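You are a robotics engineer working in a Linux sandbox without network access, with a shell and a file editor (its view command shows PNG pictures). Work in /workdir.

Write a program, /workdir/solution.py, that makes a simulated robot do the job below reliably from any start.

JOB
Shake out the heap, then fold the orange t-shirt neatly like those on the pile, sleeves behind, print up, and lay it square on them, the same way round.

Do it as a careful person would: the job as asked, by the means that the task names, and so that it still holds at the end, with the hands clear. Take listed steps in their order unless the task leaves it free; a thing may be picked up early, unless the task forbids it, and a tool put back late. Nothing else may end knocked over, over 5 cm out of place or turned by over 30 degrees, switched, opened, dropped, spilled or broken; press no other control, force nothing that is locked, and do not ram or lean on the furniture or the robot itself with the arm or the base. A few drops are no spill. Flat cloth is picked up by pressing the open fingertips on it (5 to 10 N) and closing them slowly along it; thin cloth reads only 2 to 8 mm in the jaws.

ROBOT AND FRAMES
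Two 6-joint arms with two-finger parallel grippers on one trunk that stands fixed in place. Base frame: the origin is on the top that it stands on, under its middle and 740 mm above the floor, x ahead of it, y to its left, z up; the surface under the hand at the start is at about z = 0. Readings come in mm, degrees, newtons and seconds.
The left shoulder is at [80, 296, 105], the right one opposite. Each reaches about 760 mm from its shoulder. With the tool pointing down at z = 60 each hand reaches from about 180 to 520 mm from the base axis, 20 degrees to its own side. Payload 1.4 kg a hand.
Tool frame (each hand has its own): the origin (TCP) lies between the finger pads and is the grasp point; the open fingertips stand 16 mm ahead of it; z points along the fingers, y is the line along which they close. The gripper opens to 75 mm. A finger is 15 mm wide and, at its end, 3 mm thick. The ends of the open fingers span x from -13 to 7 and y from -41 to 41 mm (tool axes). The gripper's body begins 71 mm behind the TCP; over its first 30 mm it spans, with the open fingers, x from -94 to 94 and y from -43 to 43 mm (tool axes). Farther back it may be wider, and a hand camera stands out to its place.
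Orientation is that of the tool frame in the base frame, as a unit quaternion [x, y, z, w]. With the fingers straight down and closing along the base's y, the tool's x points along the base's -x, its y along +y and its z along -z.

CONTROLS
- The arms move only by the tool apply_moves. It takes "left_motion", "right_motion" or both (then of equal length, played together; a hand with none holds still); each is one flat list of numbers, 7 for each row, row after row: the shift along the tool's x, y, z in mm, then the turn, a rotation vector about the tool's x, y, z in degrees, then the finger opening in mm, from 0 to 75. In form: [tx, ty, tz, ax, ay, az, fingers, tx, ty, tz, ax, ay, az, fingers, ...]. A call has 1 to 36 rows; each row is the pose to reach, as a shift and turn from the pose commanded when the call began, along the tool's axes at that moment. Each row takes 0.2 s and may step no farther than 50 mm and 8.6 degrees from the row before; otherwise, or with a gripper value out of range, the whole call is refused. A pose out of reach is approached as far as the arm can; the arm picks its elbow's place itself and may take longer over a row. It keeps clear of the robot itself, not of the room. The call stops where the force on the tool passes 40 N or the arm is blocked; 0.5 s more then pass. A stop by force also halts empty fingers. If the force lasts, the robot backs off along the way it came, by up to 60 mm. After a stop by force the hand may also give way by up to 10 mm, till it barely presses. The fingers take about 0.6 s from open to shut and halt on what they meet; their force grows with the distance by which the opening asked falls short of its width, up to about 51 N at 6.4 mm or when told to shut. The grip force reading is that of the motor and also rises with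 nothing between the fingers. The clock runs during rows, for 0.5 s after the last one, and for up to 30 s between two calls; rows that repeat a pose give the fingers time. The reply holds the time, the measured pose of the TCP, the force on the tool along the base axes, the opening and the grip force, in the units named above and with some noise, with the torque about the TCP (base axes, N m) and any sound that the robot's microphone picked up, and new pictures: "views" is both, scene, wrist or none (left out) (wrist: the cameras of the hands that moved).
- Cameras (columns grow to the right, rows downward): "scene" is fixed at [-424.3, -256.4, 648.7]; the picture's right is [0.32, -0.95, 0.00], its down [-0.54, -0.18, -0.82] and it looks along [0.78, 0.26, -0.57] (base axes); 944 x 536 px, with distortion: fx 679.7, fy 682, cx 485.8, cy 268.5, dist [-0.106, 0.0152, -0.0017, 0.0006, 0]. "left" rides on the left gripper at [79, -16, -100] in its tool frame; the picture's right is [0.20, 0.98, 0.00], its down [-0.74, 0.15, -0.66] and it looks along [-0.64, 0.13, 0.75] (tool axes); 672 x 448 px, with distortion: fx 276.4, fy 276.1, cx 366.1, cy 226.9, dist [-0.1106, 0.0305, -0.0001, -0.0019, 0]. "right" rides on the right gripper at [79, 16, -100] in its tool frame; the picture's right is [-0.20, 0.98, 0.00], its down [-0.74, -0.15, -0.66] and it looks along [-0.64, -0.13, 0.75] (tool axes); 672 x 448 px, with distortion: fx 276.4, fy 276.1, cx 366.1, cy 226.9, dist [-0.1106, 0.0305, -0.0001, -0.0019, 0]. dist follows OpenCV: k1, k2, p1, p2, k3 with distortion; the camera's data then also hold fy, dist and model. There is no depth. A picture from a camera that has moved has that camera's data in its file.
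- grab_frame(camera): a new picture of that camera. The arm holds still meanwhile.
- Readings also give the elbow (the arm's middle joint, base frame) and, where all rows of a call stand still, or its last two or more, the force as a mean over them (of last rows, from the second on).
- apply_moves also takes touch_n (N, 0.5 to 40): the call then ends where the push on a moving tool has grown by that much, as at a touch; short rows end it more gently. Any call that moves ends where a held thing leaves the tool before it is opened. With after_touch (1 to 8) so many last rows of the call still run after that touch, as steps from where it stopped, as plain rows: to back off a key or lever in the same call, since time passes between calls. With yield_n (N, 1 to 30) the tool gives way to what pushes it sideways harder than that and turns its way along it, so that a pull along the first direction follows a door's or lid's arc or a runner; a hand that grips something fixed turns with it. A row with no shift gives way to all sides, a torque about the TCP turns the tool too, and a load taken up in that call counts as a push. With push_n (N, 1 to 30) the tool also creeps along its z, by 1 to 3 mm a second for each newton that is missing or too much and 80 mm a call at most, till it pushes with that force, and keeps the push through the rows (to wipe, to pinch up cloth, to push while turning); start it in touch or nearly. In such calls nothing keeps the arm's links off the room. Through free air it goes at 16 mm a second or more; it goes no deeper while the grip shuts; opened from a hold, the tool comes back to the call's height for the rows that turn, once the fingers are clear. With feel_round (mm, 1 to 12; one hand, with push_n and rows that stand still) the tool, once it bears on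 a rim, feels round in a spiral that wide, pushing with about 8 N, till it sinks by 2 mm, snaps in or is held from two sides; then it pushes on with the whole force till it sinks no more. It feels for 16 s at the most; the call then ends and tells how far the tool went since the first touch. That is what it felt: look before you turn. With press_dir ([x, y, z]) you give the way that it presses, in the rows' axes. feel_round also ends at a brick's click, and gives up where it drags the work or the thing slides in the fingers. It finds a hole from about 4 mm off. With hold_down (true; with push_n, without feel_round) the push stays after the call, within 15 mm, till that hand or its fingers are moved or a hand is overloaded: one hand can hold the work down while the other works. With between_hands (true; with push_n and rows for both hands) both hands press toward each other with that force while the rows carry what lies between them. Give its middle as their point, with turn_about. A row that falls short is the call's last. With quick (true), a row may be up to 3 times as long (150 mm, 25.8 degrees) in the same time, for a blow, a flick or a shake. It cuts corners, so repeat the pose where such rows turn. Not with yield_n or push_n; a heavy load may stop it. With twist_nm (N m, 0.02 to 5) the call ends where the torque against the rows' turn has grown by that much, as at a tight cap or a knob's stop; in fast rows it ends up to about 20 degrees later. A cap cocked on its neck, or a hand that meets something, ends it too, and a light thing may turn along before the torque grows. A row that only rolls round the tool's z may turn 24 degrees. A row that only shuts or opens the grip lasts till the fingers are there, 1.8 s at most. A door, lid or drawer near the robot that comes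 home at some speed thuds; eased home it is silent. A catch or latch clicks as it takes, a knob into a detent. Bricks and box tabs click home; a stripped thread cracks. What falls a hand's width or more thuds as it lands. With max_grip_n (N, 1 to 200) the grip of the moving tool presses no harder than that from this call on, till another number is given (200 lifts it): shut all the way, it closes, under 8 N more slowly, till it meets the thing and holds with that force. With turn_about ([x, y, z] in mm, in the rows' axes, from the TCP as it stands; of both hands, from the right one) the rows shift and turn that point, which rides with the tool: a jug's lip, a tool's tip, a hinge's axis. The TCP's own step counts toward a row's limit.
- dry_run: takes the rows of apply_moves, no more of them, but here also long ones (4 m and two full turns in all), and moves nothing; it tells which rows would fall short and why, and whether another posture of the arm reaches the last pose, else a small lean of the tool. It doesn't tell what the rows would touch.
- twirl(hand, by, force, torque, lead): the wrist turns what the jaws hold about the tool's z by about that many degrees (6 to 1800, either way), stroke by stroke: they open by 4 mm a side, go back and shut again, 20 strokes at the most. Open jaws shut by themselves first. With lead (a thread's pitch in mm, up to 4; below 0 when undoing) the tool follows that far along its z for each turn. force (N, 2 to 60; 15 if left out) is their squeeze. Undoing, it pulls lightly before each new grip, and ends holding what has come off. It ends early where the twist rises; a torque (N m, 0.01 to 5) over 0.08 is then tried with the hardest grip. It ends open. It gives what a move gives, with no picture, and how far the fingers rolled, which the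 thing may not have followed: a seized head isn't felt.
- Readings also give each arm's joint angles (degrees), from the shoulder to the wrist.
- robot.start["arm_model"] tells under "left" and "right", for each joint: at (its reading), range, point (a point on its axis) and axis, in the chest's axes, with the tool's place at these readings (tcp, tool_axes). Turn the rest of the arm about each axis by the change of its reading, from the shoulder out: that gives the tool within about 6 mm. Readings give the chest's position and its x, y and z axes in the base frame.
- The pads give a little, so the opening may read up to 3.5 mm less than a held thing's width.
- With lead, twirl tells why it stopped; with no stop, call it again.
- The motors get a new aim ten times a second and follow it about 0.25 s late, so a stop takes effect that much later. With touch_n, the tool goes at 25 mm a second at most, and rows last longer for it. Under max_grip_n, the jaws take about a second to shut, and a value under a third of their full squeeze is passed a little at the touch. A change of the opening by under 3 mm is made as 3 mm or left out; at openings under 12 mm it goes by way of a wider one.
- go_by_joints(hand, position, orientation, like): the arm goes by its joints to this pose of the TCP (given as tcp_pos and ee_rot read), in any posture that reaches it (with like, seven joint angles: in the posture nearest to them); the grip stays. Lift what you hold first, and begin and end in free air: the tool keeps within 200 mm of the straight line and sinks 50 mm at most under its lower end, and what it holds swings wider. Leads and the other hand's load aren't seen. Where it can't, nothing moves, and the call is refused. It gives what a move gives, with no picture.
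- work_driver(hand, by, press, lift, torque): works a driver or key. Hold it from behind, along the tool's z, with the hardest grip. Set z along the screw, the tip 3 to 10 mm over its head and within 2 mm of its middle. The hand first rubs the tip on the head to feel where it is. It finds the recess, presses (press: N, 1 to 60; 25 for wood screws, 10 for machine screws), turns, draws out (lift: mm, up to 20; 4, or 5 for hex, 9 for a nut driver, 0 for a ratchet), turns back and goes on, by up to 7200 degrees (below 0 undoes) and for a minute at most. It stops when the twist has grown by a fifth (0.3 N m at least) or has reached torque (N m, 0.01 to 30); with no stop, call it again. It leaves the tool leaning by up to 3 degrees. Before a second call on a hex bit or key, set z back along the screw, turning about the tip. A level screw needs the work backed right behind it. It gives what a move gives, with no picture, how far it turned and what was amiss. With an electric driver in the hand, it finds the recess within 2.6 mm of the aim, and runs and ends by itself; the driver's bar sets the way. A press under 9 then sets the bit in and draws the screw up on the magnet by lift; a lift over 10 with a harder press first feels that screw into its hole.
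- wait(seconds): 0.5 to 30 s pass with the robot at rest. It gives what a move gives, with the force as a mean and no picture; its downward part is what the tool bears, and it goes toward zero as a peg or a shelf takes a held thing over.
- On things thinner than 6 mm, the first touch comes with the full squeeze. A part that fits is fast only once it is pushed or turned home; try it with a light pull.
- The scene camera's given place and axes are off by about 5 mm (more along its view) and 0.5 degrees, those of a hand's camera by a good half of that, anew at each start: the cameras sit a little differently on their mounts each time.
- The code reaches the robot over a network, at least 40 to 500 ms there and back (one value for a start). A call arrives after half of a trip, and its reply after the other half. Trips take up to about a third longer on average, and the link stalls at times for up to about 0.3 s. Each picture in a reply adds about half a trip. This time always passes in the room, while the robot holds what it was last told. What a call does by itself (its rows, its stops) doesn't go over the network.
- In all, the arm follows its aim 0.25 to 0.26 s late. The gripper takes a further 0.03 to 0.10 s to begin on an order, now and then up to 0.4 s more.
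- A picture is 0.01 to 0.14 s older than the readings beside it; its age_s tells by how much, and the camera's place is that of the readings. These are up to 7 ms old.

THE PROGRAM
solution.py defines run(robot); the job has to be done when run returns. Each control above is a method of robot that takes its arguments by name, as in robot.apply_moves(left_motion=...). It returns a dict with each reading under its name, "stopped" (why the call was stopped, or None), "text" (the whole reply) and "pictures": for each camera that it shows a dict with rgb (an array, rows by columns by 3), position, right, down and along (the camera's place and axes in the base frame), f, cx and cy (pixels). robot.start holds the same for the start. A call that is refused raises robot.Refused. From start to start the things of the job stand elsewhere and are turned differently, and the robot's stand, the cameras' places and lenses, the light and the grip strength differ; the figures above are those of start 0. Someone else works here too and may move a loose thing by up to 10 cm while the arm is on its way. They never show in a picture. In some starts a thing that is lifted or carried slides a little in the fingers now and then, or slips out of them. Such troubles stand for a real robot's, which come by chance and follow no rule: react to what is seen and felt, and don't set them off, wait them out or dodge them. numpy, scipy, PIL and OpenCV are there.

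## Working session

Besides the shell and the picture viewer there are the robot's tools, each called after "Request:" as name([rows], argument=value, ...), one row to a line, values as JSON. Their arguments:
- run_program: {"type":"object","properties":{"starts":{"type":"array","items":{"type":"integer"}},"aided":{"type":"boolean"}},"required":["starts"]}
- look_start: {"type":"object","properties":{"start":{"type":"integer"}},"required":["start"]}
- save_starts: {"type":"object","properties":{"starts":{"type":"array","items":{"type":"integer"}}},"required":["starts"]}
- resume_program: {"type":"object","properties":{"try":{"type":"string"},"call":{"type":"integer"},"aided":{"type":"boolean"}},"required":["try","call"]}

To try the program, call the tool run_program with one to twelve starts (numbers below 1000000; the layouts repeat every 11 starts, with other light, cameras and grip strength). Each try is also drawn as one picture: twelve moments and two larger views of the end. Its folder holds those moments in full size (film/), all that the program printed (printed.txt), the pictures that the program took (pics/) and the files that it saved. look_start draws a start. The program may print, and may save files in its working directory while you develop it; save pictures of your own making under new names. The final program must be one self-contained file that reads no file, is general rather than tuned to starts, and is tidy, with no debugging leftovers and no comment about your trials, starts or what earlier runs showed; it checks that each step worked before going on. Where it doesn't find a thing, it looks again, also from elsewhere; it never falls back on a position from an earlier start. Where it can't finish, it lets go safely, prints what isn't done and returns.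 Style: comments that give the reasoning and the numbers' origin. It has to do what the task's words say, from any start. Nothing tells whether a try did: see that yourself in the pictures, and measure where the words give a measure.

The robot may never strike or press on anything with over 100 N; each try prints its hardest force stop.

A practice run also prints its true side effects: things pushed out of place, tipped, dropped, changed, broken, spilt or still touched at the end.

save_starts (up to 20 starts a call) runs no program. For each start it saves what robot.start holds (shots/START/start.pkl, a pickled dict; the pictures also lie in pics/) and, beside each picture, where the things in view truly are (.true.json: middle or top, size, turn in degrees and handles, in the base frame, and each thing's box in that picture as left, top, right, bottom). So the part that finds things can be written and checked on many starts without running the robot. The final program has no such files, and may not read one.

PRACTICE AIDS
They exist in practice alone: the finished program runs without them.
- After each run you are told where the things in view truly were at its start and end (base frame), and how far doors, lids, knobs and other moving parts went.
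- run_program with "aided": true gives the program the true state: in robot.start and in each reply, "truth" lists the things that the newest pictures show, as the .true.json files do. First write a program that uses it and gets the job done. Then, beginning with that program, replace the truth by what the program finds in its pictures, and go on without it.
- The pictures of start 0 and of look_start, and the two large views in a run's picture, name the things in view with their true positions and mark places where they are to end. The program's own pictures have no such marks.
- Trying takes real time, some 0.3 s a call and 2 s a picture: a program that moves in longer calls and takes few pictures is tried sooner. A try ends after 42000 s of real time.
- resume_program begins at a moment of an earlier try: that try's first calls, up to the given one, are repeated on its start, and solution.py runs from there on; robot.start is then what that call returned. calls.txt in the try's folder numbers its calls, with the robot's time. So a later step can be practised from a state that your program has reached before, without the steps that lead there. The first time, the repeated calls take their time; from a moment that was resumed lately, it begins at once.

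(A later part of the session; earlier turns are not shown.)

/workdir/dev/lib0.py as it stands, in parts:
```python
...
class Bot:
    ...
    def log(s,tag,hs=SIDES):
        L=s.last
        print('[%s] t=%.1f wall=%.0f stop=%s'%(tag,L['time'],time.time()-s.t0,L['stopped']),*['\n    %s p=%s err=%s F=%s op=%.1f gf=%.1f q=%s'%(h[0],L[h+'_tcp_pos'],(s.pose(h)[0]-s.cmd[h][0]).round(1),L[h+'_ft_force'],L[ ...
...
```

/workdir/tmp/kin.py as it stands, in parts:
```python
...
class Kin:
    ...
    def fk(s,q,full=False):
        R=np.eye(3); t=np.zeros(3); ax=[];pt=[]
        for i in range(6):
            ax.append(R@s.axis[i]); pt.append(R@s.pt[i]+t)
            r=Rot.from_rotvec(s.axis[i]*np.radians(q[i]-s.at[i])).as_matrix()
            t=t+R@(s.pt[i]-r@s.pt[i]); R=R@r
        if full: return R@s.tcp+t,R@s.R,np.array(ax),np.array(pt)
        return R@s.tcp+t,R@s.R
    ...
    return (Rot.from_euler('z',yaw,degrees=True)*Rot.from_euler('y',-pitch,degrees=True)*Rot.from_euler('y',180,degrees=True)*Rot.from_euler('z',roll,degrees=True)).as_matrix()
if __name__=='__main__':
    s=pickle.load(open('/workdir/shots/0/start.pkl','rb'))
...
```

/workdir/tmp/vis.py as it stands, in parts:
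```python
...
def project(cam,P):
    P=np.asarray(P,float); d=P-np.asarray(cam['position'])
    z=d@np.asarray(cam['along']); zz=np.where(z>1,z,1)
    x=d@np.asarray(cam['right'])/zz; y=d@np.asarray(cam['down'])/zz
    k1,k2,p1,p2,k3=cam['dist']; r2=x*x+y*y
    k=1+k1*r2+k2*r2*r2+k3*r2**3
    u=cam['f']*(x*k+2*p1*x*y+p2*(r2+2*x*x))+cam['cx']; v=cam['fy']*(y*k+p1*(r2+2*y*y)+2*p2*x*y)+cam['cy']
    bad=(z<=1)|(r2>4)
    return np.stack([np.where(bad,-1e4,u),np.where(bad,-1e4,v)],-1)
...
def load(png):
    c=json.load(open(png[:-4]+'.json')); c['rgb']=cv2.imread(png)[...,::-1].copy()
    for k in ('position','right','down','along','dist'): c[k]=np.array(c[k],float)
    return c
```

View /workdir/tmp/a.png

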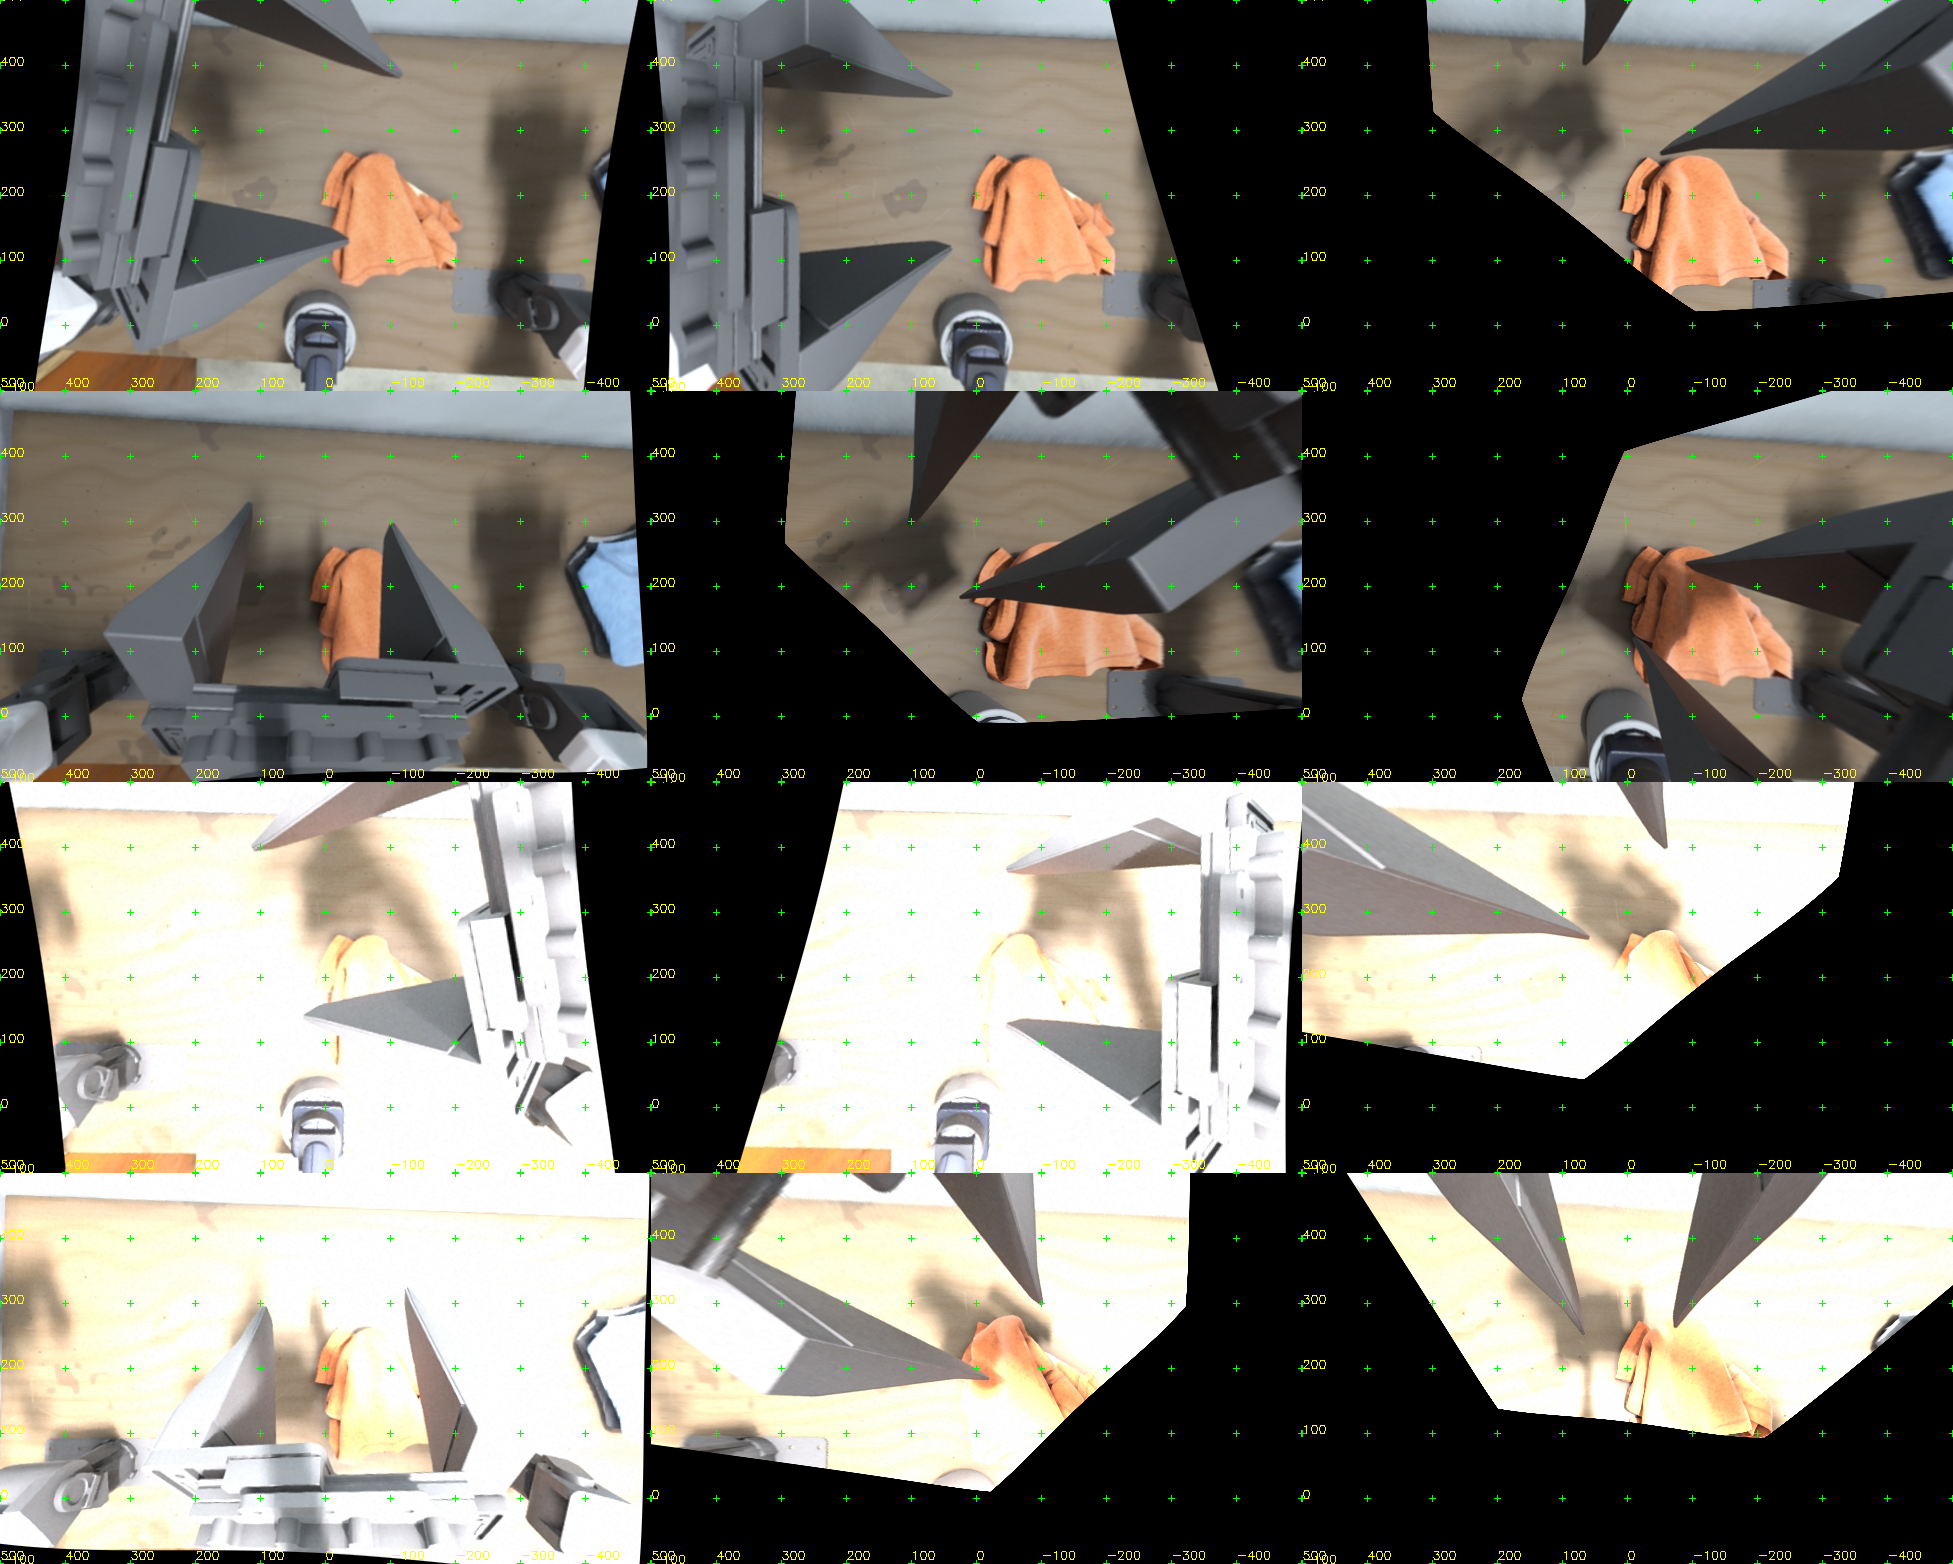

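Request:
save_starts(starts=[20,21,22,23,24,25,26,27,28,29,30,31,32,33,34,35,36,37,38,39])

```text
shots/20: start.pkl, pics/000_scene.true.json, pics/000_right.true.json, pics/000_left.true.json
shots/21: start.pkl, pics/000_scene.true.json, pics/000_right.true.json, pics/000_left.true.json
shots/22: start.pkl, pics/000_scene.true.json, pics/000_right.true.json, pics/000_left.true.json
shots/23: start.pkl, pics/000_scene.true.json, pics/000_right.true.json, pics/000_left.true.json
shots/24: start.pkl, pics/000_scene.true.json, pics/000_right.true.json, pics/000_left.true.json
shots/25: start.pkl, pics/000_scene.true.json, pics/000_right.true.json, pics/000_left.true.json
shots/26: start.pkl, pics/000_scene.true.json, pics/000_right.true.json, pics/000_left.true.json
shots/27: start.pkl, pics/000_scene.true.json, pics/000_right.true.json, pics/000_left.true.json
shots/28: start.pkl, pics/000_scene.true.json, pics/000_right.true.json, pics/000_left.true.json
shots/29: start.pkl, pics/000_scene.true.json, pics/000_right.true.json, pics/000_left.true.json
shots/30: start.pkl, pics/000_scene.true.json, pics/000_right.true.json, pics/000_left.true.json
shots/31: start.pkl, pics/000_scene.true.json, pics/000_right.true.json, pics/000_left.true.json
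shots/32: start.pkl, pics/000_scene.true.json, pics/000_right.true.json, pics/000_left.true.json
shots/33: start.pkl, pics/000_scene.true.json, pics/000_right.true.json, pics/000_left.true.json
shots/34: start.pkl, pics/000_scene.true.json, pics/000_right.true.json, pics/000_left.true.json
shots/35: start.pkl, pics/000_scene.true.json, pics/000_right.true.json, pics/000_left.true.json
shots/36: start.pkl, pics/000_scene.true.json, pics/000_right.true.json, pics/000_left.true.json
shots/37: start.pkl, pics/000_scene.true.json, pics/000_right.true.json, pics/000_left.true.json
shots/38: start.pkl, pics/000_scene.true.json, pics/000_right.true.json, pics/000_left.true.json
shots/39: start.pkl, pics/000_scene.true.json, pics/000_right.true.json, pics/000_left.true.json
```

Request:
save_starts(starts=[40,41,42,43,44,45,46,47,48,49,50,51,52,53,54,55,56,57,58,59])

```text
shots/40: start.pkl, pics/000_scene.true.json, pics/000_right.true.json, pics/000_left.true.json
shots/41: start.pkl, pics/000_scene.true.json, pics/000_right.true.json, pics/000_left.true.json
shots/42: start.pkl, pics/000_scene.true.json, pics/000_right.true.json, pics/000_left.true.json
shots/43: start.pkl, pics/000_scene.true.json, pics/000_right.true.json, pics/000_left.true.json
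shots/44: start.pkl, pics/000_scene.true.json, pics/000_right.true.json, pics/000_left.true.json
shots/45: start.pkl, pics/000_scene.true.json, pics/000_right.true.json, pics/000_left.true.json
shots/46: start.pkl, pics/000_scene.true.json, pics/000_right.true.json, pics/000_left.true.json
shots/47: start.pkl, pics/000_scene.true.json, pics/000_right.true.json, pics/000_left.true.json
shots/48: start.pkl, pics/000_scene.true.json, pics/000_right.true.json, pics/000_left.true.json
shots/49: start.pkl, pics/000_scene.true.json, pics/000_right.true.json, pics/000_left.true.json
shots/50: start.pkl, pics/000_scene.true.json, pics/000_right.true.json, pics/000_left.true.json
shots/51: start.pkl, pics/000_scene.true.json, pics/000_right.true.json, pics/000_left.true.json
shots/52: start.pkl, pics/000_scene.true.json, pics/000_right.true.json, pics/000_left.true.json
shots/53: start.pkl, pics/000_scene.true.json, pics/000_right.true.json, pics/000_left.true.json
shots/54: start.pkl, pics/000_scene.true.json, pics/000_right.true.json, pics/000_left.true.json
shots/55: start.pkl, pics/000_scene.true.json, pics/000_right.true.json, pics/000_left.true.json
shots/56: start.pkl, pics/000_scene.true.json, pics/000_right.true.json, pics/000_left.true.json
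shots/57: start.pkl, pics/000_scene.true.json, pics/000_right.true.json, pics/000_left.true.json
shots/58: start.pkl, pics/000_scene.true.json, pics/000_right.true.json, pics/000_left.true.json
shots/59: start.pkl, pics/000_scene.true.json, pics/000_right.true.json, pics/000_left.true.json
```

```bash
cd /workdir/tmp; python3 -c "
import cv2,numpy as np
t=[]
for i in range(60):
    ims=[cv2.resize(cv2.imread(f'../shots/{i}/pics/000_{c}.png'),(132 if c!='scene' else 136,100),interpolation=cv2.INTER_AREA) for c in('left','right','scene')]
    im=np.hstack(ims); cv2.putText(im,str(i),(3,14),0,.5,(0,0,255),2); t.append(im)
cv2.imwrite('a.png',np.vstack([np.hstack(t[i:i+5]) for i in range(0,60,5)]))
"
```

```text
(no output)
```

View /workdir/tmp/a.png

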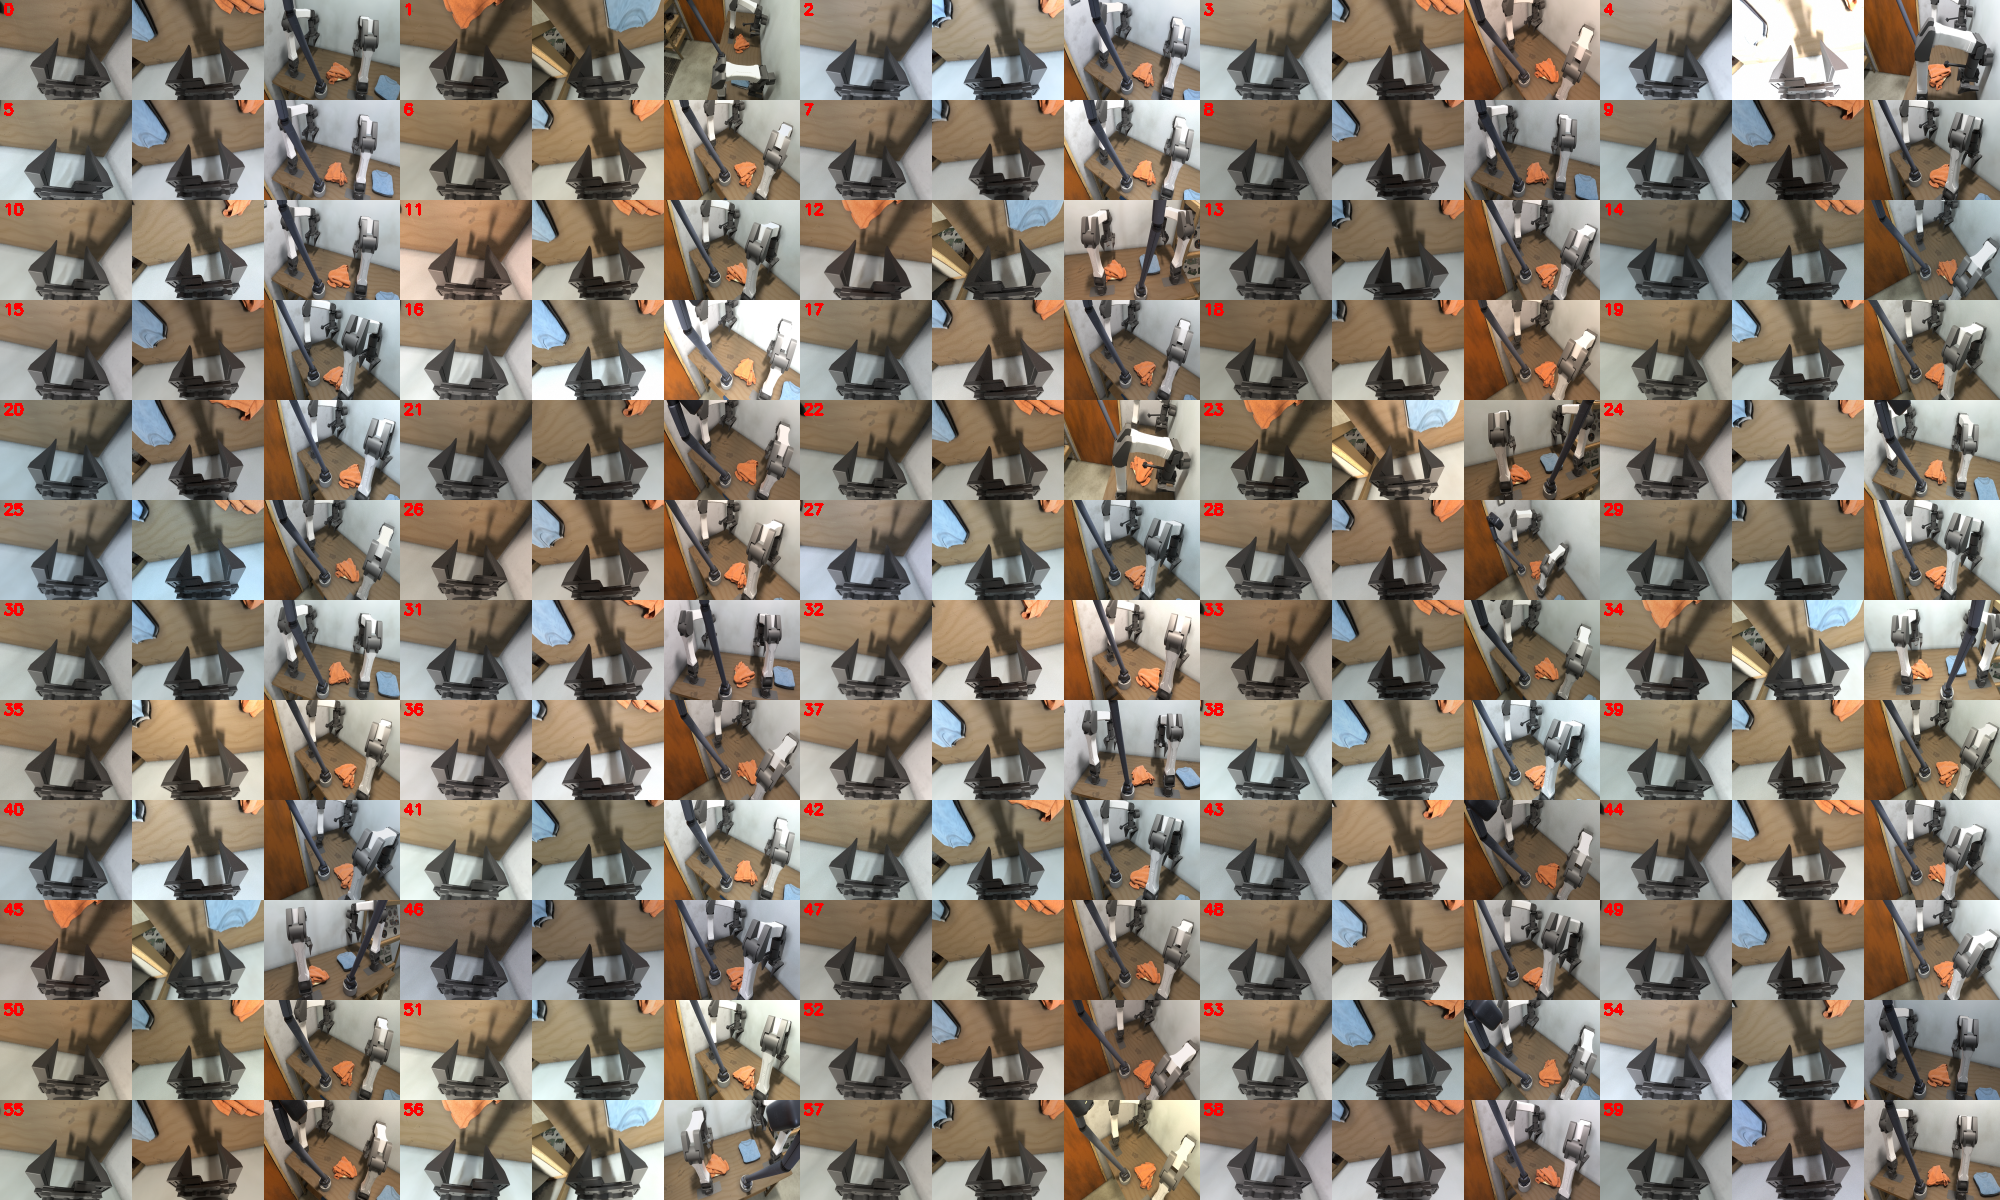

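```bash
cd /workdir/tmp; cat > chroma.py <<'EOF'
import cv2,numpy as np,glob
fs=['../runs/004_start2/pics/014_right.png','../runs/004_start2/pics/030_left.png','../runs/004_start5/pics/014_right.png','../shots/11/pics/000_left.png','../shots/12/pics/000_left.png','../shots/25/pics/000_right.png','../shots/16/pics/000_scene.png','../shots/3/pics/000_scene.png','../runs/003_start0/pics/004_right.png']
out=[]
for f in fs:
    im=cv2.imread(f); im=cv2.resize(im,(672,448)) if im.shape[1]!=672 else im
    g=np.log(cv2.GaussianBlur(im.astype(np.float32),(0,0),1)+4); a=g[...,2]-g[...,1]; b=g[...,1]-g[...,0]
    H=np.histogram2d(b.ravel(),a.ravel(),bins=112,range=[[-.4,1.2],[-.4,1.2]])[0][::-1]
    H=cv2.applyColorMap(np.clip(np.log1p(H)*28,0,255).astype(np.uint8),cv2.COLORMAP_JET); H=cv2.resize(H,(224,224),interpolation=0)
    for v in (0,.5,1): c=int((v+.4)/1.6*224); cv2.line(H,(c,0),(c,224),(255,255,255)); cv2.line(H,(0,224-c),(224,224-c),(255,255,255))
    out.append(np.hstack([cv2.resize(im,(336,224)),H]))
cv2.imwrite('a.png',np.vstack([np.hstack(out[i:i+3]) for i in range(0,9,3)]))
EOF
python3 chroma.py
```

```text
(no output)
```

View /workdir/tmp/a.png

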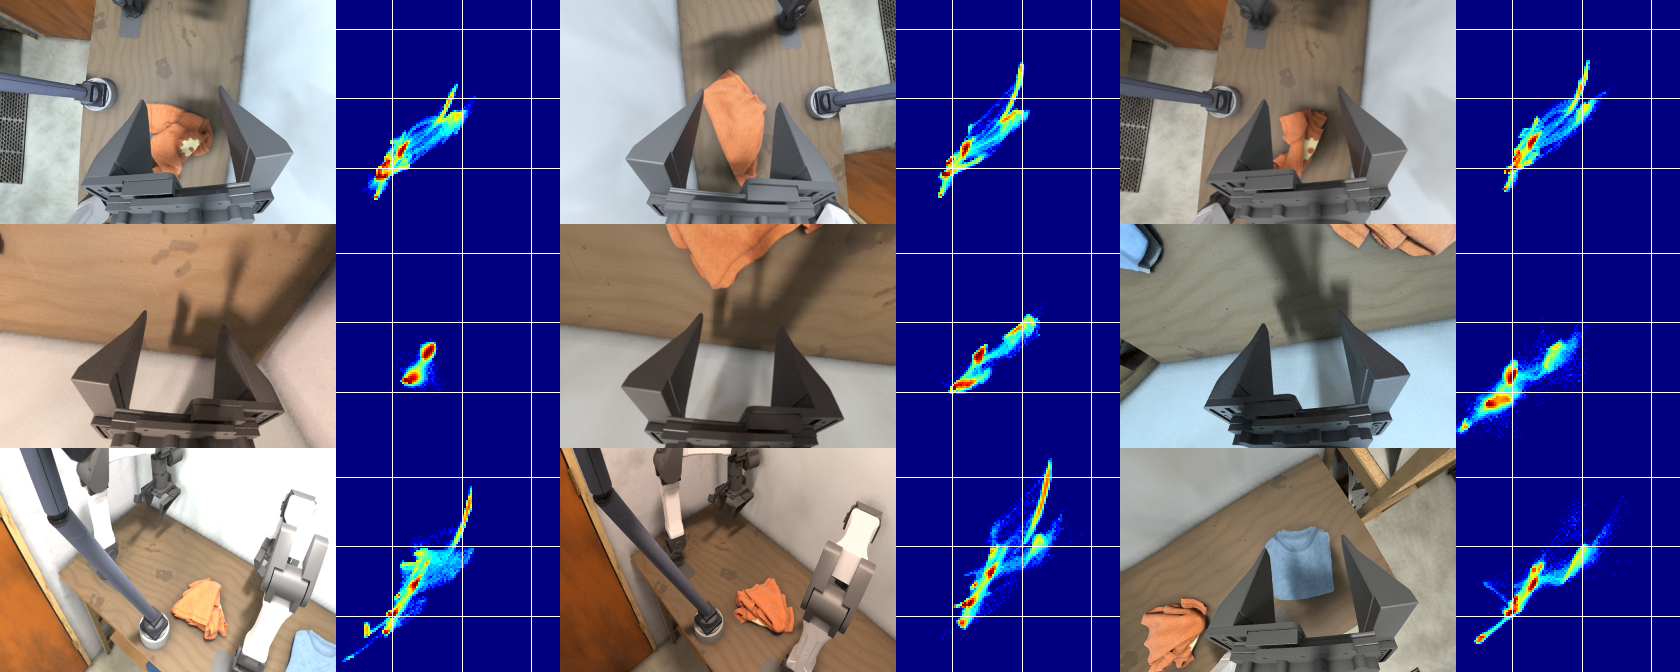

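```bash
cd /workdir/tmp; cat > ba.py <<'EOF'
import sys,pickle,numpy as np,cv2,time
from vis import *
from scipy.spatial.transform import Rotation as Rot
from scipy.optimize import least_squares
from scipy import ndimage as ndi
S=1.5; X1,X0,Y1,Y0=440,-50,440,-640
GX,GY=np.meshgrid(np.arange(X1,X0,-S),np.arange(Y1,Y0,-S),indexing='ij'); G=np.stack([GX,GY,0*GX],-1)
def rays(c,uv):
    K=np.array([[c['f'],0,c['cx']],[0,c['fy'],c['cy']],[0,0,1]])
    n=cv2.undistortPointsIter(np.asarray(uv,np.float64).reshape(-1,1,2),K,np.array(c['dist']),None,None,(3,30,1e-6)).reshape(-1,2)
    return np.c_[n,np.ones(len(n))]
def axes(c): return np.stack([c['right'],c['down'],c['along']],1)
def moved(c,x):
    r=Rot.from_rotvec(np.radians(x[:3])).as_matrix(); d=dict(c)
    for k in('right','down','along'): d[k]=r@c[k]
    d['position']=c['pivot']+r@(c['position']-c['pivot'])+x[3:]; return d
def tex(c):
    uv=project(c,G).astype(np.float32)
    g=np.log(cv2.GaussianBlur(c['rgb'].astype(np.float32),(0,0),.7)+4)
    t=cv2.remap(g,uv[...,0],uv[...,1],cv2.INTER_LINEAR,borderValue=(-9,-9,-9))
    ok=(t.min(-1)>1)&(c['position'][2]/np.linalg.norm(G-c['position'],axis=-1)>.42)
    s=cv2.GaussianBlur(t,(0,0),1.5); a=s[...,0]-s[...,1]; b=s[...,1]-s[...,2]
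    if 'wood' not in c:
        top=ok&(uv[...,1]<170) if 'pivot_is_hand' in c else ok
        H,e1,e2=np.histogram2d(a[top],b[top],bins=60,range=[[-.3,.9]]*2); i,j=np.unravel_index(ndi.gaussian_filter(H,1).argmax(),H.shape); c['wood']=(e1[i]+.01,e2[j]+.01)
    ok&=(np.abs(a-c['wood'][0])<.08)&(np.abs(b-c['wood'][1])<.11)&(t[...,0]<5.53)
    ok=cv2.erode(cv2.morphologyEx(ok.astype(np.uint8),cv2.MORPH_CLOSE,np.ones((3,3))),np.ones((5,5))).astype(np.float32)
    L=t.mean(-1); bl=lambda v,s:cv2.GaussianBlur(v*ok,(0,0),s)/(cv2.GaussianBlur(ok,(0,0),s)+1e-4)
    d=bl(L,1)-bl(L,3.5); d=d/np.sqrt(bl(d*d,8)+1e-5)
    return d*ok,ok
def match(A,B,R,P=24):
    (a,ma),(b,mb)=A,B; out=[]
    ca=cv2.blur(ma,(2*P+1,)*2); cb=cv2.blur(mb,(2*P+1,)*2)
    bp=cv2.copyMakeBorder(b,R,R,R,R,0)
    for i in range(P,a.shape[0]-P,P):
        for j in range(P,a.shape[1]-P,P):
            if ca[i,j]<.7 or cb[i,j]<.6: continue
            m=cv2.matchTemplate(bp[i-P:i+P+1+2*R,j-P:j+P+1+2*R],a[i-P:i+P+1,j-P:j+P+1],cv2.TM_CCORR_NORMED)
            _,v,_,(x,y)=cv2.minMaxLoc(m)
            if v<.4 or not(0<x<2*R and 0<y<2*R): continue
            dx=(m[y,x+1]-m[y,x-1])/2/(2*v-m[y,x+1]-m[y,x-1]+1e-9); dy=(m[y+1,x]-m[y-1,x])/2/(2*v-m[y+1,x]-m[y-1,x]+1e-9)
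            out.append([X1-S*i,Y1-S*j,X1-S*(i+y+dy-R),Y1-S*(j+x+dx-R)])
    return np.array(out).reshape(-1,4)
def solve(cams,verbose=False):
    n=len(cams); X=np.zeros((n,6)); sig=np.array([c['sig'] for c in cams])
    for R,sc in ((28,6),(10,2),(4,1)):
        cur=[moved(c,x) for c,x in zip(cams,X)]; T=[tex(c) for c in cur]; I=[];J=[];U=[];V=[]
        for i in range(n):
            for j in range(i):
                m=match(T[i],T[j],R)
                if len(m)<6: continue
                H,inl=cv2.estimateAffine2D(m[:,:2],m[:,2:],ransacReprojThreshold=2*sc) ; 
                if H is None or inl.sum()<6: continue
                m=m[inl.ravel()>0]; z=np.zeros((len(m),1))
                U.append(rays(cur[i],project(cur[i],np.c_[m[:,:2],z]))@axes(cams[i]).T); V.append(rays(cur[j],project(cur[j],np.c_[m[:,2:],z]))@axes(cams[j]).T); I+=[i]*len(m); J+=[j]*len(m)
        U=np.vstack(U);V=np.vstack(V);I=np.array(I);J=np.array(J)
        pv=np.array([c['pivot'] for c in cams]); ps=np.array([c['position'] for c in cams])
        def hit(X,I,U):
            r=Rot.from_rotvec(np.radians(X[:,:3])).as_matrix(); p=(pv+np.einsum('nij,nj->ni',r,ps-pv)+X[:,3:])[I]; d=np.einsum('nij,nj->ni',r[I],U)
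            return p[:,:2]-d[:,:2]*(p[:,2]/d[:,2])[:,None]
        for it in range(8):
            a=hit(X,I,U); b=hit(X,J,V); e=a-b; w=1/(1+(e**2).sum(1)/sc**2)/9
            Jm=np.zeros((len(I),2,n,6)); ar=np.arange(len(I))
            for k in range(6):
                d=np.zeros(6); d[k]=.01; Jm[ar,:,I,k]=(hit(X+d,I,U)-a)/.01; Jm[ar,:,J,k]=-(hit(X+d,J,V)-b)/.01
            Jm=Jm.reshape(-1,n*6); W=np.repeat(w,2)
            X=X-np.linalg.solve(Jm.T@(Jm*W[:,None])+np.diag(1/sig.ravel()**2),Jm.T@(W*e.ravel())+X.ravel()/sig.ravel()**2).reshape(n,6)
        if verbose: print(R,len(I),np.median(np.linalg.norm(e,axis=1)).round(2))
    return X,np.bincount(np.r_[I,J],minlength=n)
if __name__=='__main__':
  np.set_printoptions(suppress=True,linewidth=150)
  for run in sys.argv[1:]:
    rec=pickle.load(open(f'../runs/{run}/rec.pkl','rb')); cams=[]
    for r in rec:
        c=r['cam']; c['rgb']=cv2.imdecode(c['rgb'],1); c['pivot']=r['p']; c['pivot_is_hand']=1; c['sig']=[4,4,4,6,6,6]; cams.append(c)
    import glob
    for f in sorted(glob.glob(f'../runs/{run}/pics/*scene.png'))[:1]:
        c=load(f); c['pivot']=c['position']; c['sig']=[.5,.5,.5,5,5,5]; cams.append(c)
    for c in cams: tex(c)
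    X,cnt=solve(cams,True); pickle.dump((X,cnt),open(f'../runs/{run}/ba.pkl','wb'))
    if len(sys.argv)==2:
      for r,x,k in sorted(zip(rec,X,cnt),key=lambda t:t[0]['h']): print(r['h'][0],'%-6s'%r['tag'],r['q'].round().astype(int),k,'base rot',x[:3].round(1),'tool rot',(r['R'].T@x[:3]).round(1),'dp',x[3:].round(1),'tool dp',(r['R'].T@x[3:]).round(1))
    print('scene',X[-1].round(1),cnt[-1])
EOF
time python3 ba.py 005_start0
```

```text
Traceback (most recent call last):
  File "/workdir/tmp/ba.py", line 80, in <module>
    X,cnt=solve(cams,True); pickle.dump((X,cnt),open(f'../runs/{run}/ba.pkl','wb'))
          ~~~~~^^^^^^^^^^^
  File "/workdir/tmp/ba.py", line 52, in solve
    H,inl=cv2.estimateAffine2D(m[:,:2],m[:,2:],ransacReprojThreshold=2*sc) ;
          ~~~~~~~~~~~~~~~~~~~~^^^^^^^^^^^^^^^^^^^^^^^^^^^^^^^^^^^^^^^^^^^^
cv2.error: OpenCV(4.12.0) /io/opencv/modules/calib3d/src/ptsetreg.cpp:1022: error: (-215:Assertion failed) count >= 0 && to.checkVector(2) == count in function 'estimateAffine2D'


real	0m9.462s
user	0m6.015s
sys	0m1.267s
```

```bash
cd /workdir/tmp; sed -i 's/cv2.estimateAffine2D(m\[:,:2\],m\[:,2:\]/cv2.estimateAffine2D(m[:,:2].copy(),m[:,2:].copy()/' ba.py; time python3 ba.py 005_start0
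```

```text
28 12192 0.93
10 12030 0.62
4 11091 0.51
l start  [ 11   4 102  75  90  11] 435 base rot [-0.4  1.9 -1.5] tool rot [0.4 1.9 1.5] dp [ 0.8 -2.8  3.2] tool dp [-0.7 -2.8 -3.2]
l v480   [ 36   2  68  85  54 115] 749 base rot [ 1.4  0.3 -0.8] tool rot [-1.1 -1.1  0.3] dp [ 3.8  4.2 -5.7] tool dp [-7.8 -1.5  1.1]
l v400   [ 35   1  86  74  53 107] 656 base rot [ 1.3  0.1 -1.1] tool rot [-1.3 -1.   0.6] dp [ 2.4  2.9 -4.1] tool dp [-5.5 -0.6  0.9]
l v2     [ 42  12  70  80  54 115] 555 base rot [ 1.6  0.2 -0.9] tool rot [-1.2 -1.3  0.2] dp [ 6.   3.  -4.4] tool dp [-6.8 -4.3  0.3]
l v3     [ 20 -10  90  85  54 115] 781 base rot [ 0.9  0.5 -1.1] tool rot [-1.1 -0.9  0.6] dp [ 0.5  0.9 -2.9] tool dp [-2.5 -0.5  1.7]
l v480b  [ 36   1  69  85  54 115] 738 base rot [ 1.3  0.3 -0.8] tool rot [-1.1 -1.1  0.3] dp [ 4.   4.2 -5.1] tool dp [-7.5 -1.9  0.7]
l mid    [50 10 85 80 90  0] 569 base rot [ 1.6  1.4 -1.4] tool rot [0.2 2.1 1.4] dp [2.1 2.9 0.9] tool dp [ 0.8  3.5 -1. ]
l v400x  [  78    8   80   85  130 -114] 844 base rot [ 4.4  0.5 -0.8] tool rot [ 2.7 -0.8  3.5] dp [ 2.9  4.6 -5.9] tool dp [-2.4 -3.9  6.5]
l mid2   [50 10 85 80 90  0] 586 base rot [ 1.7  1.5 -1.7] tool rot [0.2 2.3 1.7] dp [1.5 2.  1.2] tool dp [ 0.4  2.5 -1.3]
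l h      [ 55   3 104  72  90   0] 714 base rot [ 1.8  1.6 -1.4] tool rot [0.3 2.4 1.4] dp [3.8 3.6 2.1] tool dp [ 0.8  5.2 -2.1]
l h      [ 71  18  87  75  90 -54] 549 base rot [ 2.7  1.1 -1.4] tool rot [2.5 1.6 1.4] dp [5.3 5.5 0.2] tool dp [ 7.5  1.3 -0.2]
l h      [40 22 82 76 90 54] 527 base rot [ 1.1  1.6 -2.1] tool rot [-1.5  1.2  2.1] dp [3.5 1.7 1.3] tool dp [-3.8  0.8 -1.3]
l h      [ 37   1 110  44  90   0] 255 base rot [ 1.7  1.6 -1.7] tool rot [0.3 2.3 1.7] dp [-0.   0.9 -2.7] tool dp [1.7 0.7 2.2]
l h      [ 51 -32 134  53  90   0] 528 base rot [ 2.   1.1 -1.6] tool rot [0.3 2.2 1.6] dp [ 1.6  3.9 -2.2] tool dp [2.8 3.7 1.2]
l park   [ -5 -25  95  85  90   0] 247 base rot [-0.5  1.6 -2.2] tool rot [1.2 1.6 1.8] dp [-3.4 -5.9 -4.2] tool dp [ 5.2 -5.6  2.1]
l h      [ 38   8 102  44  90   0] 308 base rot [ 1.4  1.6 -1.9] tool rot [0.7 2.1 1.8] dp [ 1.8  2.7 -2.6] tool dp [1.3 3.2 2.2]
r start  [ 11   5 100  77  90  11] 392 base rot [ 0.2 -2.  -0.7] tool rot [-0.2 -2.   0.7] dp [ 1.7 -4.7 -1.9] tool dp [-1.7 -4.7  1.9]
r park   [ -5 -25  95  85  90   0] 390 base rot [ 0.3 -2.  -0.4] tool rot [-0.3 -2.   0.6] dp [-1.7 -4.4  0.5] tool dp [ 0.9 -4.5 -1. ]
r v480   [ 36   2  68  85  54 115] 1293 base rot [-0.1 -1.  -0.7] tool rot [-1.2 -0.5 -0.2] dp [-3.6 -3.3 -3.3] tool dp [-3.4 -4.8  0.5]
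r v400   [ 36   1  86  74  54 108] 1167 base rot [-0.2 -1.  -0.4] tool rot [-0.9 -0.6 -0.3] dp [-3.8 -2.2 -3.8] tool dp [-2.5 -4.8  2. ]
r v2     [ 42  12  71  80  54 115] 1104 base rot [-0.3 -1.  -0.7] tool rot [-1.1 -0.7 -0. ] dp [-2.8 -2.7 -4.8] tool dp [-4.1 -3.9  2.6]
r v3     [ 20 -10  90  85  54 116] 940 base rot [-0.1 -1.1 -0.5] tool rot [-1.1 -0.1 -0.3] dp [-3.5 -3.6 -1.6] tool dp [-3.8 -3.5 -1. ]
r v480b  [ 36   2  68  85  54 115] 1274 base rot [-0.1 -1.  -0.7] tool rot [-1.1 -0.4 -0.2] dp [-3.4 -3.3 -3.5] tool dp [-3.6 -4.6  0.6]
r mid    [50 10 85 80 90  0] 967 base rot [ 0.1 -1.2 -0.8] tool rot [ 0.9 -0.9  0.7] dp [-1.  -0.3 -2.9] tool dp [1.1 0.6 2.8]
r v400x  [  78    7   80   85  130 -114] 1191 base rot [ 0.4 -1.4 -0.6] tool rot [-0.3  1.3  0.7] dp [-8.3 -0.4 -4.6] tool dp [-9.3 -1.3 -1.8]
r mid2   [50 10 85 80 90  0] 957 base rot [ 0.1 -1.3 -0.4] tool rot [ 1.  -0.9  0.3] dp [-1.9  0.3 -3.1] tool dp [1.2 1.7 3. ]
r h      [ 55   4 104  72  90   0] 626 base rot [-0.1 -1.3 -0.8] tool rot [ 1.2 -0.7  0.8] dp [-0.5 -1.  -4.1] tool dp [ 1.1 -0.1  4.1]
r h      [59 18 87 75 90 54] 604 base rot [-0.  -1.5 -0.6] tool rot [ 0.2 -1.5  0.5] dp [ 0.  -2.6 -5.8] tool dp [ 0.2 -2.6  5.8]
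r h      [ 52  22  82  76  90 -54] 518 base rot [-0.1 -1.2 -0.6] tool rot [1.1 0.4 0.6] dp [-3.5  0.3 -3.6] tool dp [-1.2  3.3  3.6]
r h      [ 37   1 110  44  90   0] 414 base rot [ 0.1 -0.9 -0.3] tool rot [ 0.6 -0.8  0. ] dp [-0.5 -0.9  0. ] tool dp [ 0.9 -0.4 -0.4]
r h      [ 51 -32 134  53  90   0] 299 base rot [ 0.3 -1.2 -0.5] tool rot [ 0.9 -1.   0.1] dp [-0.7  0.2  0.3] tool dp [ 0.1  0.7 -0.4]
scene [ 0.2  0.3  0.2 -2.1 -4.2  6. ] 1005
real	0m45.879s
user	0m42.351s
sys	0m1.872s
```

```bash
cd /workdir/tmp; export OMP_NUM_THREADS=1 OPENBLAS_NUM_THREADS=1; (python3 ba.py 005_start2 005_start3 005_start5 > ba1.txt &  python3 ba.py 005_start6 005_start7 005_start8 > ba2.txt; wait); cat ba1.txt ba2.txt | grep scene; cat > fitm.py <<'EOF'
import pickle,numpy as np
from kin import *
np.set_printoptions(suppress=True,linewidth=170)
for st in (0,2,3,5,6,7,8):
    rec=pickle.load(open(f'../runs/005_start{st}/rec.pkl','rb')); X,cnt=pickle.load(open(f'../runs/005_start{st}/ba.pkl','rb'))
    am=pickle.load(open(f'../shots/{st}/start.pkl','rb'))['arm_model']
    for h in('left','right'):
        K=Kin(am[h]); A=[];y=[];T=[]
        for r,x,k in zip(rec,X,cnt):
            if r['h']!=h or k<200: continue
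            p,R,ax,pt=K.fk(r['q'],True); c=r['cam']['position']; rad=np.pi/180
            a=np.zeros((6,15))
            a[:3,:6]=ax.T*4; a[3:,:6]=np.cross(ax,c-pt).T*rad
            a[:3,6:9]=R*4; a[3:,9:12]=R; a[3:,12:15]=np.eye(3)
            A.append(a); y.append(np.r_[x[:3]*4,x[3:]+np.cross(x[:3]*rad,c-p)]); T.append(np.c_[np.cross(ax,p-pt).T*rad,np.zeros((3,6)),np.eye(3)])
        A=np.vstack(A);y=np.concatenate(y); sig=np.r_[[2]*6,[.4]*3,[3]*3,[3]*3]
        w=np.linalg.solve(A.T@A+np.diag(1/sig**2),A.T@y); e=(y-A@w).reshape(-1,6)
        print(st,h[0],'joint',w[:6].round(1),'mount',w[6:12].round(1),'base',w[12:].round(1),'res deg',(e[:,:3].std(0)/4).round(2),'mm',e[:,3:].std(0).round(1),'tcp',(T[-4]@w).round(1))
EOF
python3 fitm.py
```

```text
scene [  0.   -0.1   0.1 -10.3   2.4  13. ] 1268
scene [-0.4 -0.1 -0.1  7.3 -0.1 -2.4] 1422
scene [-0.1 -0.1  0.4 -1.5 -4.1  6.8] 1189
scene [ 0.  -0.  -0.6 -1.4  3.2  4.8] 1407
scene [-0.1  0.1  0.   9.1  5.4 -9.4] 1037
scene [ 0.6  0.  -0.4 -1.  -6.6 -1.2] 828
0 l joint [-0.2  0.2 -0.6  2.8 -0.  -1.8] mount [ 0.5 -0.2  0.1 -0.8 -0.7 -3. ] base [ 7.  -4.4 -5.1] res deg [0.26 0.18 0.22] mm [1.  0.8 1.1] tcp [ 1.5  3.  -5.7]
0 r joint [ 0.1  0.3 -0.4 -0.8  0.8  0.4] mount [-0.2 -0.1  0.1 -1.7 -1.1 -0.1] base [-7.9 -3.4 -3.1] res deg [0.42 0.31 0.22] mm [0.8 0.6 1.4] tcp [-3.4  0.5 -4.1]
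2 l joint [-0.1  0.5 -0.5  0.5 -0.2 -0.9] mount [-0.  -0.3 -0.   1.4  2.1  1.8] base [-3.4  2.8 -1.8] res deg [0.26 0.16 0.14] mm [1.1 0.8 1.1] tcp [-2.8  3.2 -2.3]
2 r joint [ 0.6  0.4 -0.9  3.6  3.3 -1.1] mount [-0.2 -0.2 -0.1 -2.   1.2  0.1] base [ 6.6  5.3 -3.9] res deg [0.29 0.23 0.22] mm [0.8 0.7 1.1] tcp [ 6.2 -8.7 -3.3]
3 l joint [ 0.2  0.7 -0.8 -0.3  2.   0.4] mount [-0.2 -0.3 -0.1  0.5  1.  -0.3] base [-4.7 -2.7 -1.8] res deg [0.33 0.18 0.2 ] mm [1.  0.7 1.3] tcp [ 2.1 -2.5 -0.5]
3 r joint [ 0.6  0.1 -0.5 -2.   1.2  1.4] mount [ 0.  -0.3  0.1  1.5 -1.6 -0.1] base [-8.2 -2.7 -2.4] res deg [0.22 0.19 0.18] mm [0.8 0.6 0.7] tcp [-2.8  7.1 -2.7]
5 l joint [-0.3  0.3 -0.6 -1.9 -0.2 -5.2] mount [ 0.2 -0.1  0.2 -2.7  1.   4.3] base [-11.6   2.1  -1.7] res deg [0.18 0.12 0.15] mm [0.8 0.6 1. ] tcp [ 0.4 -0.1  2.4]
5 r joint [-0.3  0.3 -0.2  1.3 -0.6 -1.6] mount [ 0.1 -0.2 -0.1 -0.1  1.9 -2.8] base [ 4.6  5.8 -2. ] res deg [0.3  0.25 0.2 ] mm [0.9 0.8 1.2] tcp [ 2.5  0.5 -2.1]
6 l joint [ 0.4  0.3 -0.6 -1.1  0.9  0.8] mount [-0.1 -0.3  0.   0.7 -1.2  0.5] base [-6.4  2.8 -3.1] res deg [0.26 0.21 0.2 ] mm [1.  0.8 1.2] tcp [-0.6 -1.9  0.1]
6 r joint [-0.8 -0.1 -0.3  1.5 -1.3 -3.8] mount [-0.1 -0.2 -0.2 -0.8  0.8 -0.7] base [ 4.1  5.5 -3.7] res deg [0.19 0.19 0.17] mm [0.7 0.5 0.7] tcp [ 2.6 -1.6 -0.6]
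7 l joint [ 0.1 -0.1  0.1  1.5  0.1 -1. ] mount [-0.1 -0.2 -0.1  2.3  3.1 -2.6] base [ 6.1 -4.3 -3.7] res deg [0.21 0.11 0.18] mm [0.8 0.7 0.9] tcp [ 0.8 -0.  -5.8]
7 r joint [-0.5 -0.4  0.1 -0.5 -0.1 -3.1] mount [ 0.2 -0.2 -0.1 -0.5 -0.1 -5.3] base [-4.1  1.1 -4.1] res deg [0.25 0.24 0.17] mm [0.6 0.6 1.2] tcp [-0.5 -0.9 -2.4]
8 l joint [ 0.2  0.3 -0.4 -0.4  0.3  0.3] mount [ 0.1 -0.4 -0.1  1.1  0.9  0.3] base [-1.6 -0.7 -3. ] res deg [0.31 0.29 0.27] mm [1.  0.9 1.2] tcp [ 1.  -3.1 -2.4]
8 r joint [-0.4  0.2 -0.2 -1.4 -0.1 -0.5] mount [-0.1 -0.4 -0.  -1.6  0.4 -3.7] base [-7.3  1.6 -2.9] res deg [0.31 0.25 0.26] mm [1.  0.6 1.2] tcp [-1.7  6.1 -3.6]
```

```bash
cd /workdir/tmp; cat > sph.py <<'EOF'
from kin import *; from vis import *
def spheres(K,q):
    p,R,ax,pt=K.fk(q,True)
    out=[]
    for f in (0,.25,.5,.75): out.append((pt[1]+f*(pt[2]-pt[1]),42))
    out.append((pt[2],45))
    up=np.cross(pt[3]-pt[2],ax[2]); up/=np.linalg.norm(up)
    for f in (0,.25,.5,.75): out.append((pt[2]+f*(pt[3]-pt[2])+up*55*(1-f),38))
    out.append((pt[3],42))
    fw=pt[4]-pt[3]; fw=ax[4]*np.sign(fw@ax[4])
    out.append((pt[4]+fw*22,40))
    for t,r in (([-45,0,-160],38),([-45,0,-115],38),([-45,0,-80],50),([-15,22,-60],26),([-15,-22,-60],26),([-5,25,-20],18),([-5,-25,-20],18),([85,0,-105],30),([30,0,-115],18)): out.append((p+R@t,r))
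    return out
if __name__=='__main__':
  ims=[]
  for st in (4,22,1,9):
    s=pickle.load(open(f'../shots/{st}/start.pkl','rb')); c=s['pictures']['scene']; im=c['rgb'][...,::-1].copy()
    for h in('left','right'):
        K=Kin(s['arm_model'][h])
        for p,r in spheres(K,K.at):
            u=project(c,p); cv2.circle(im,tuple(map(int,u)),int(r*c['f']/((p-c['position'])@c['along'])),(0,255,0) if h=='left' else (0,0,255),1)
    ims.append(im)
  cv2.imwrite('a.png',np.vstack([np.hstack(ims[:2]),np.hstack(ims[2:])]))
EOF
python3 sph.py
```

```text
(no output)
```

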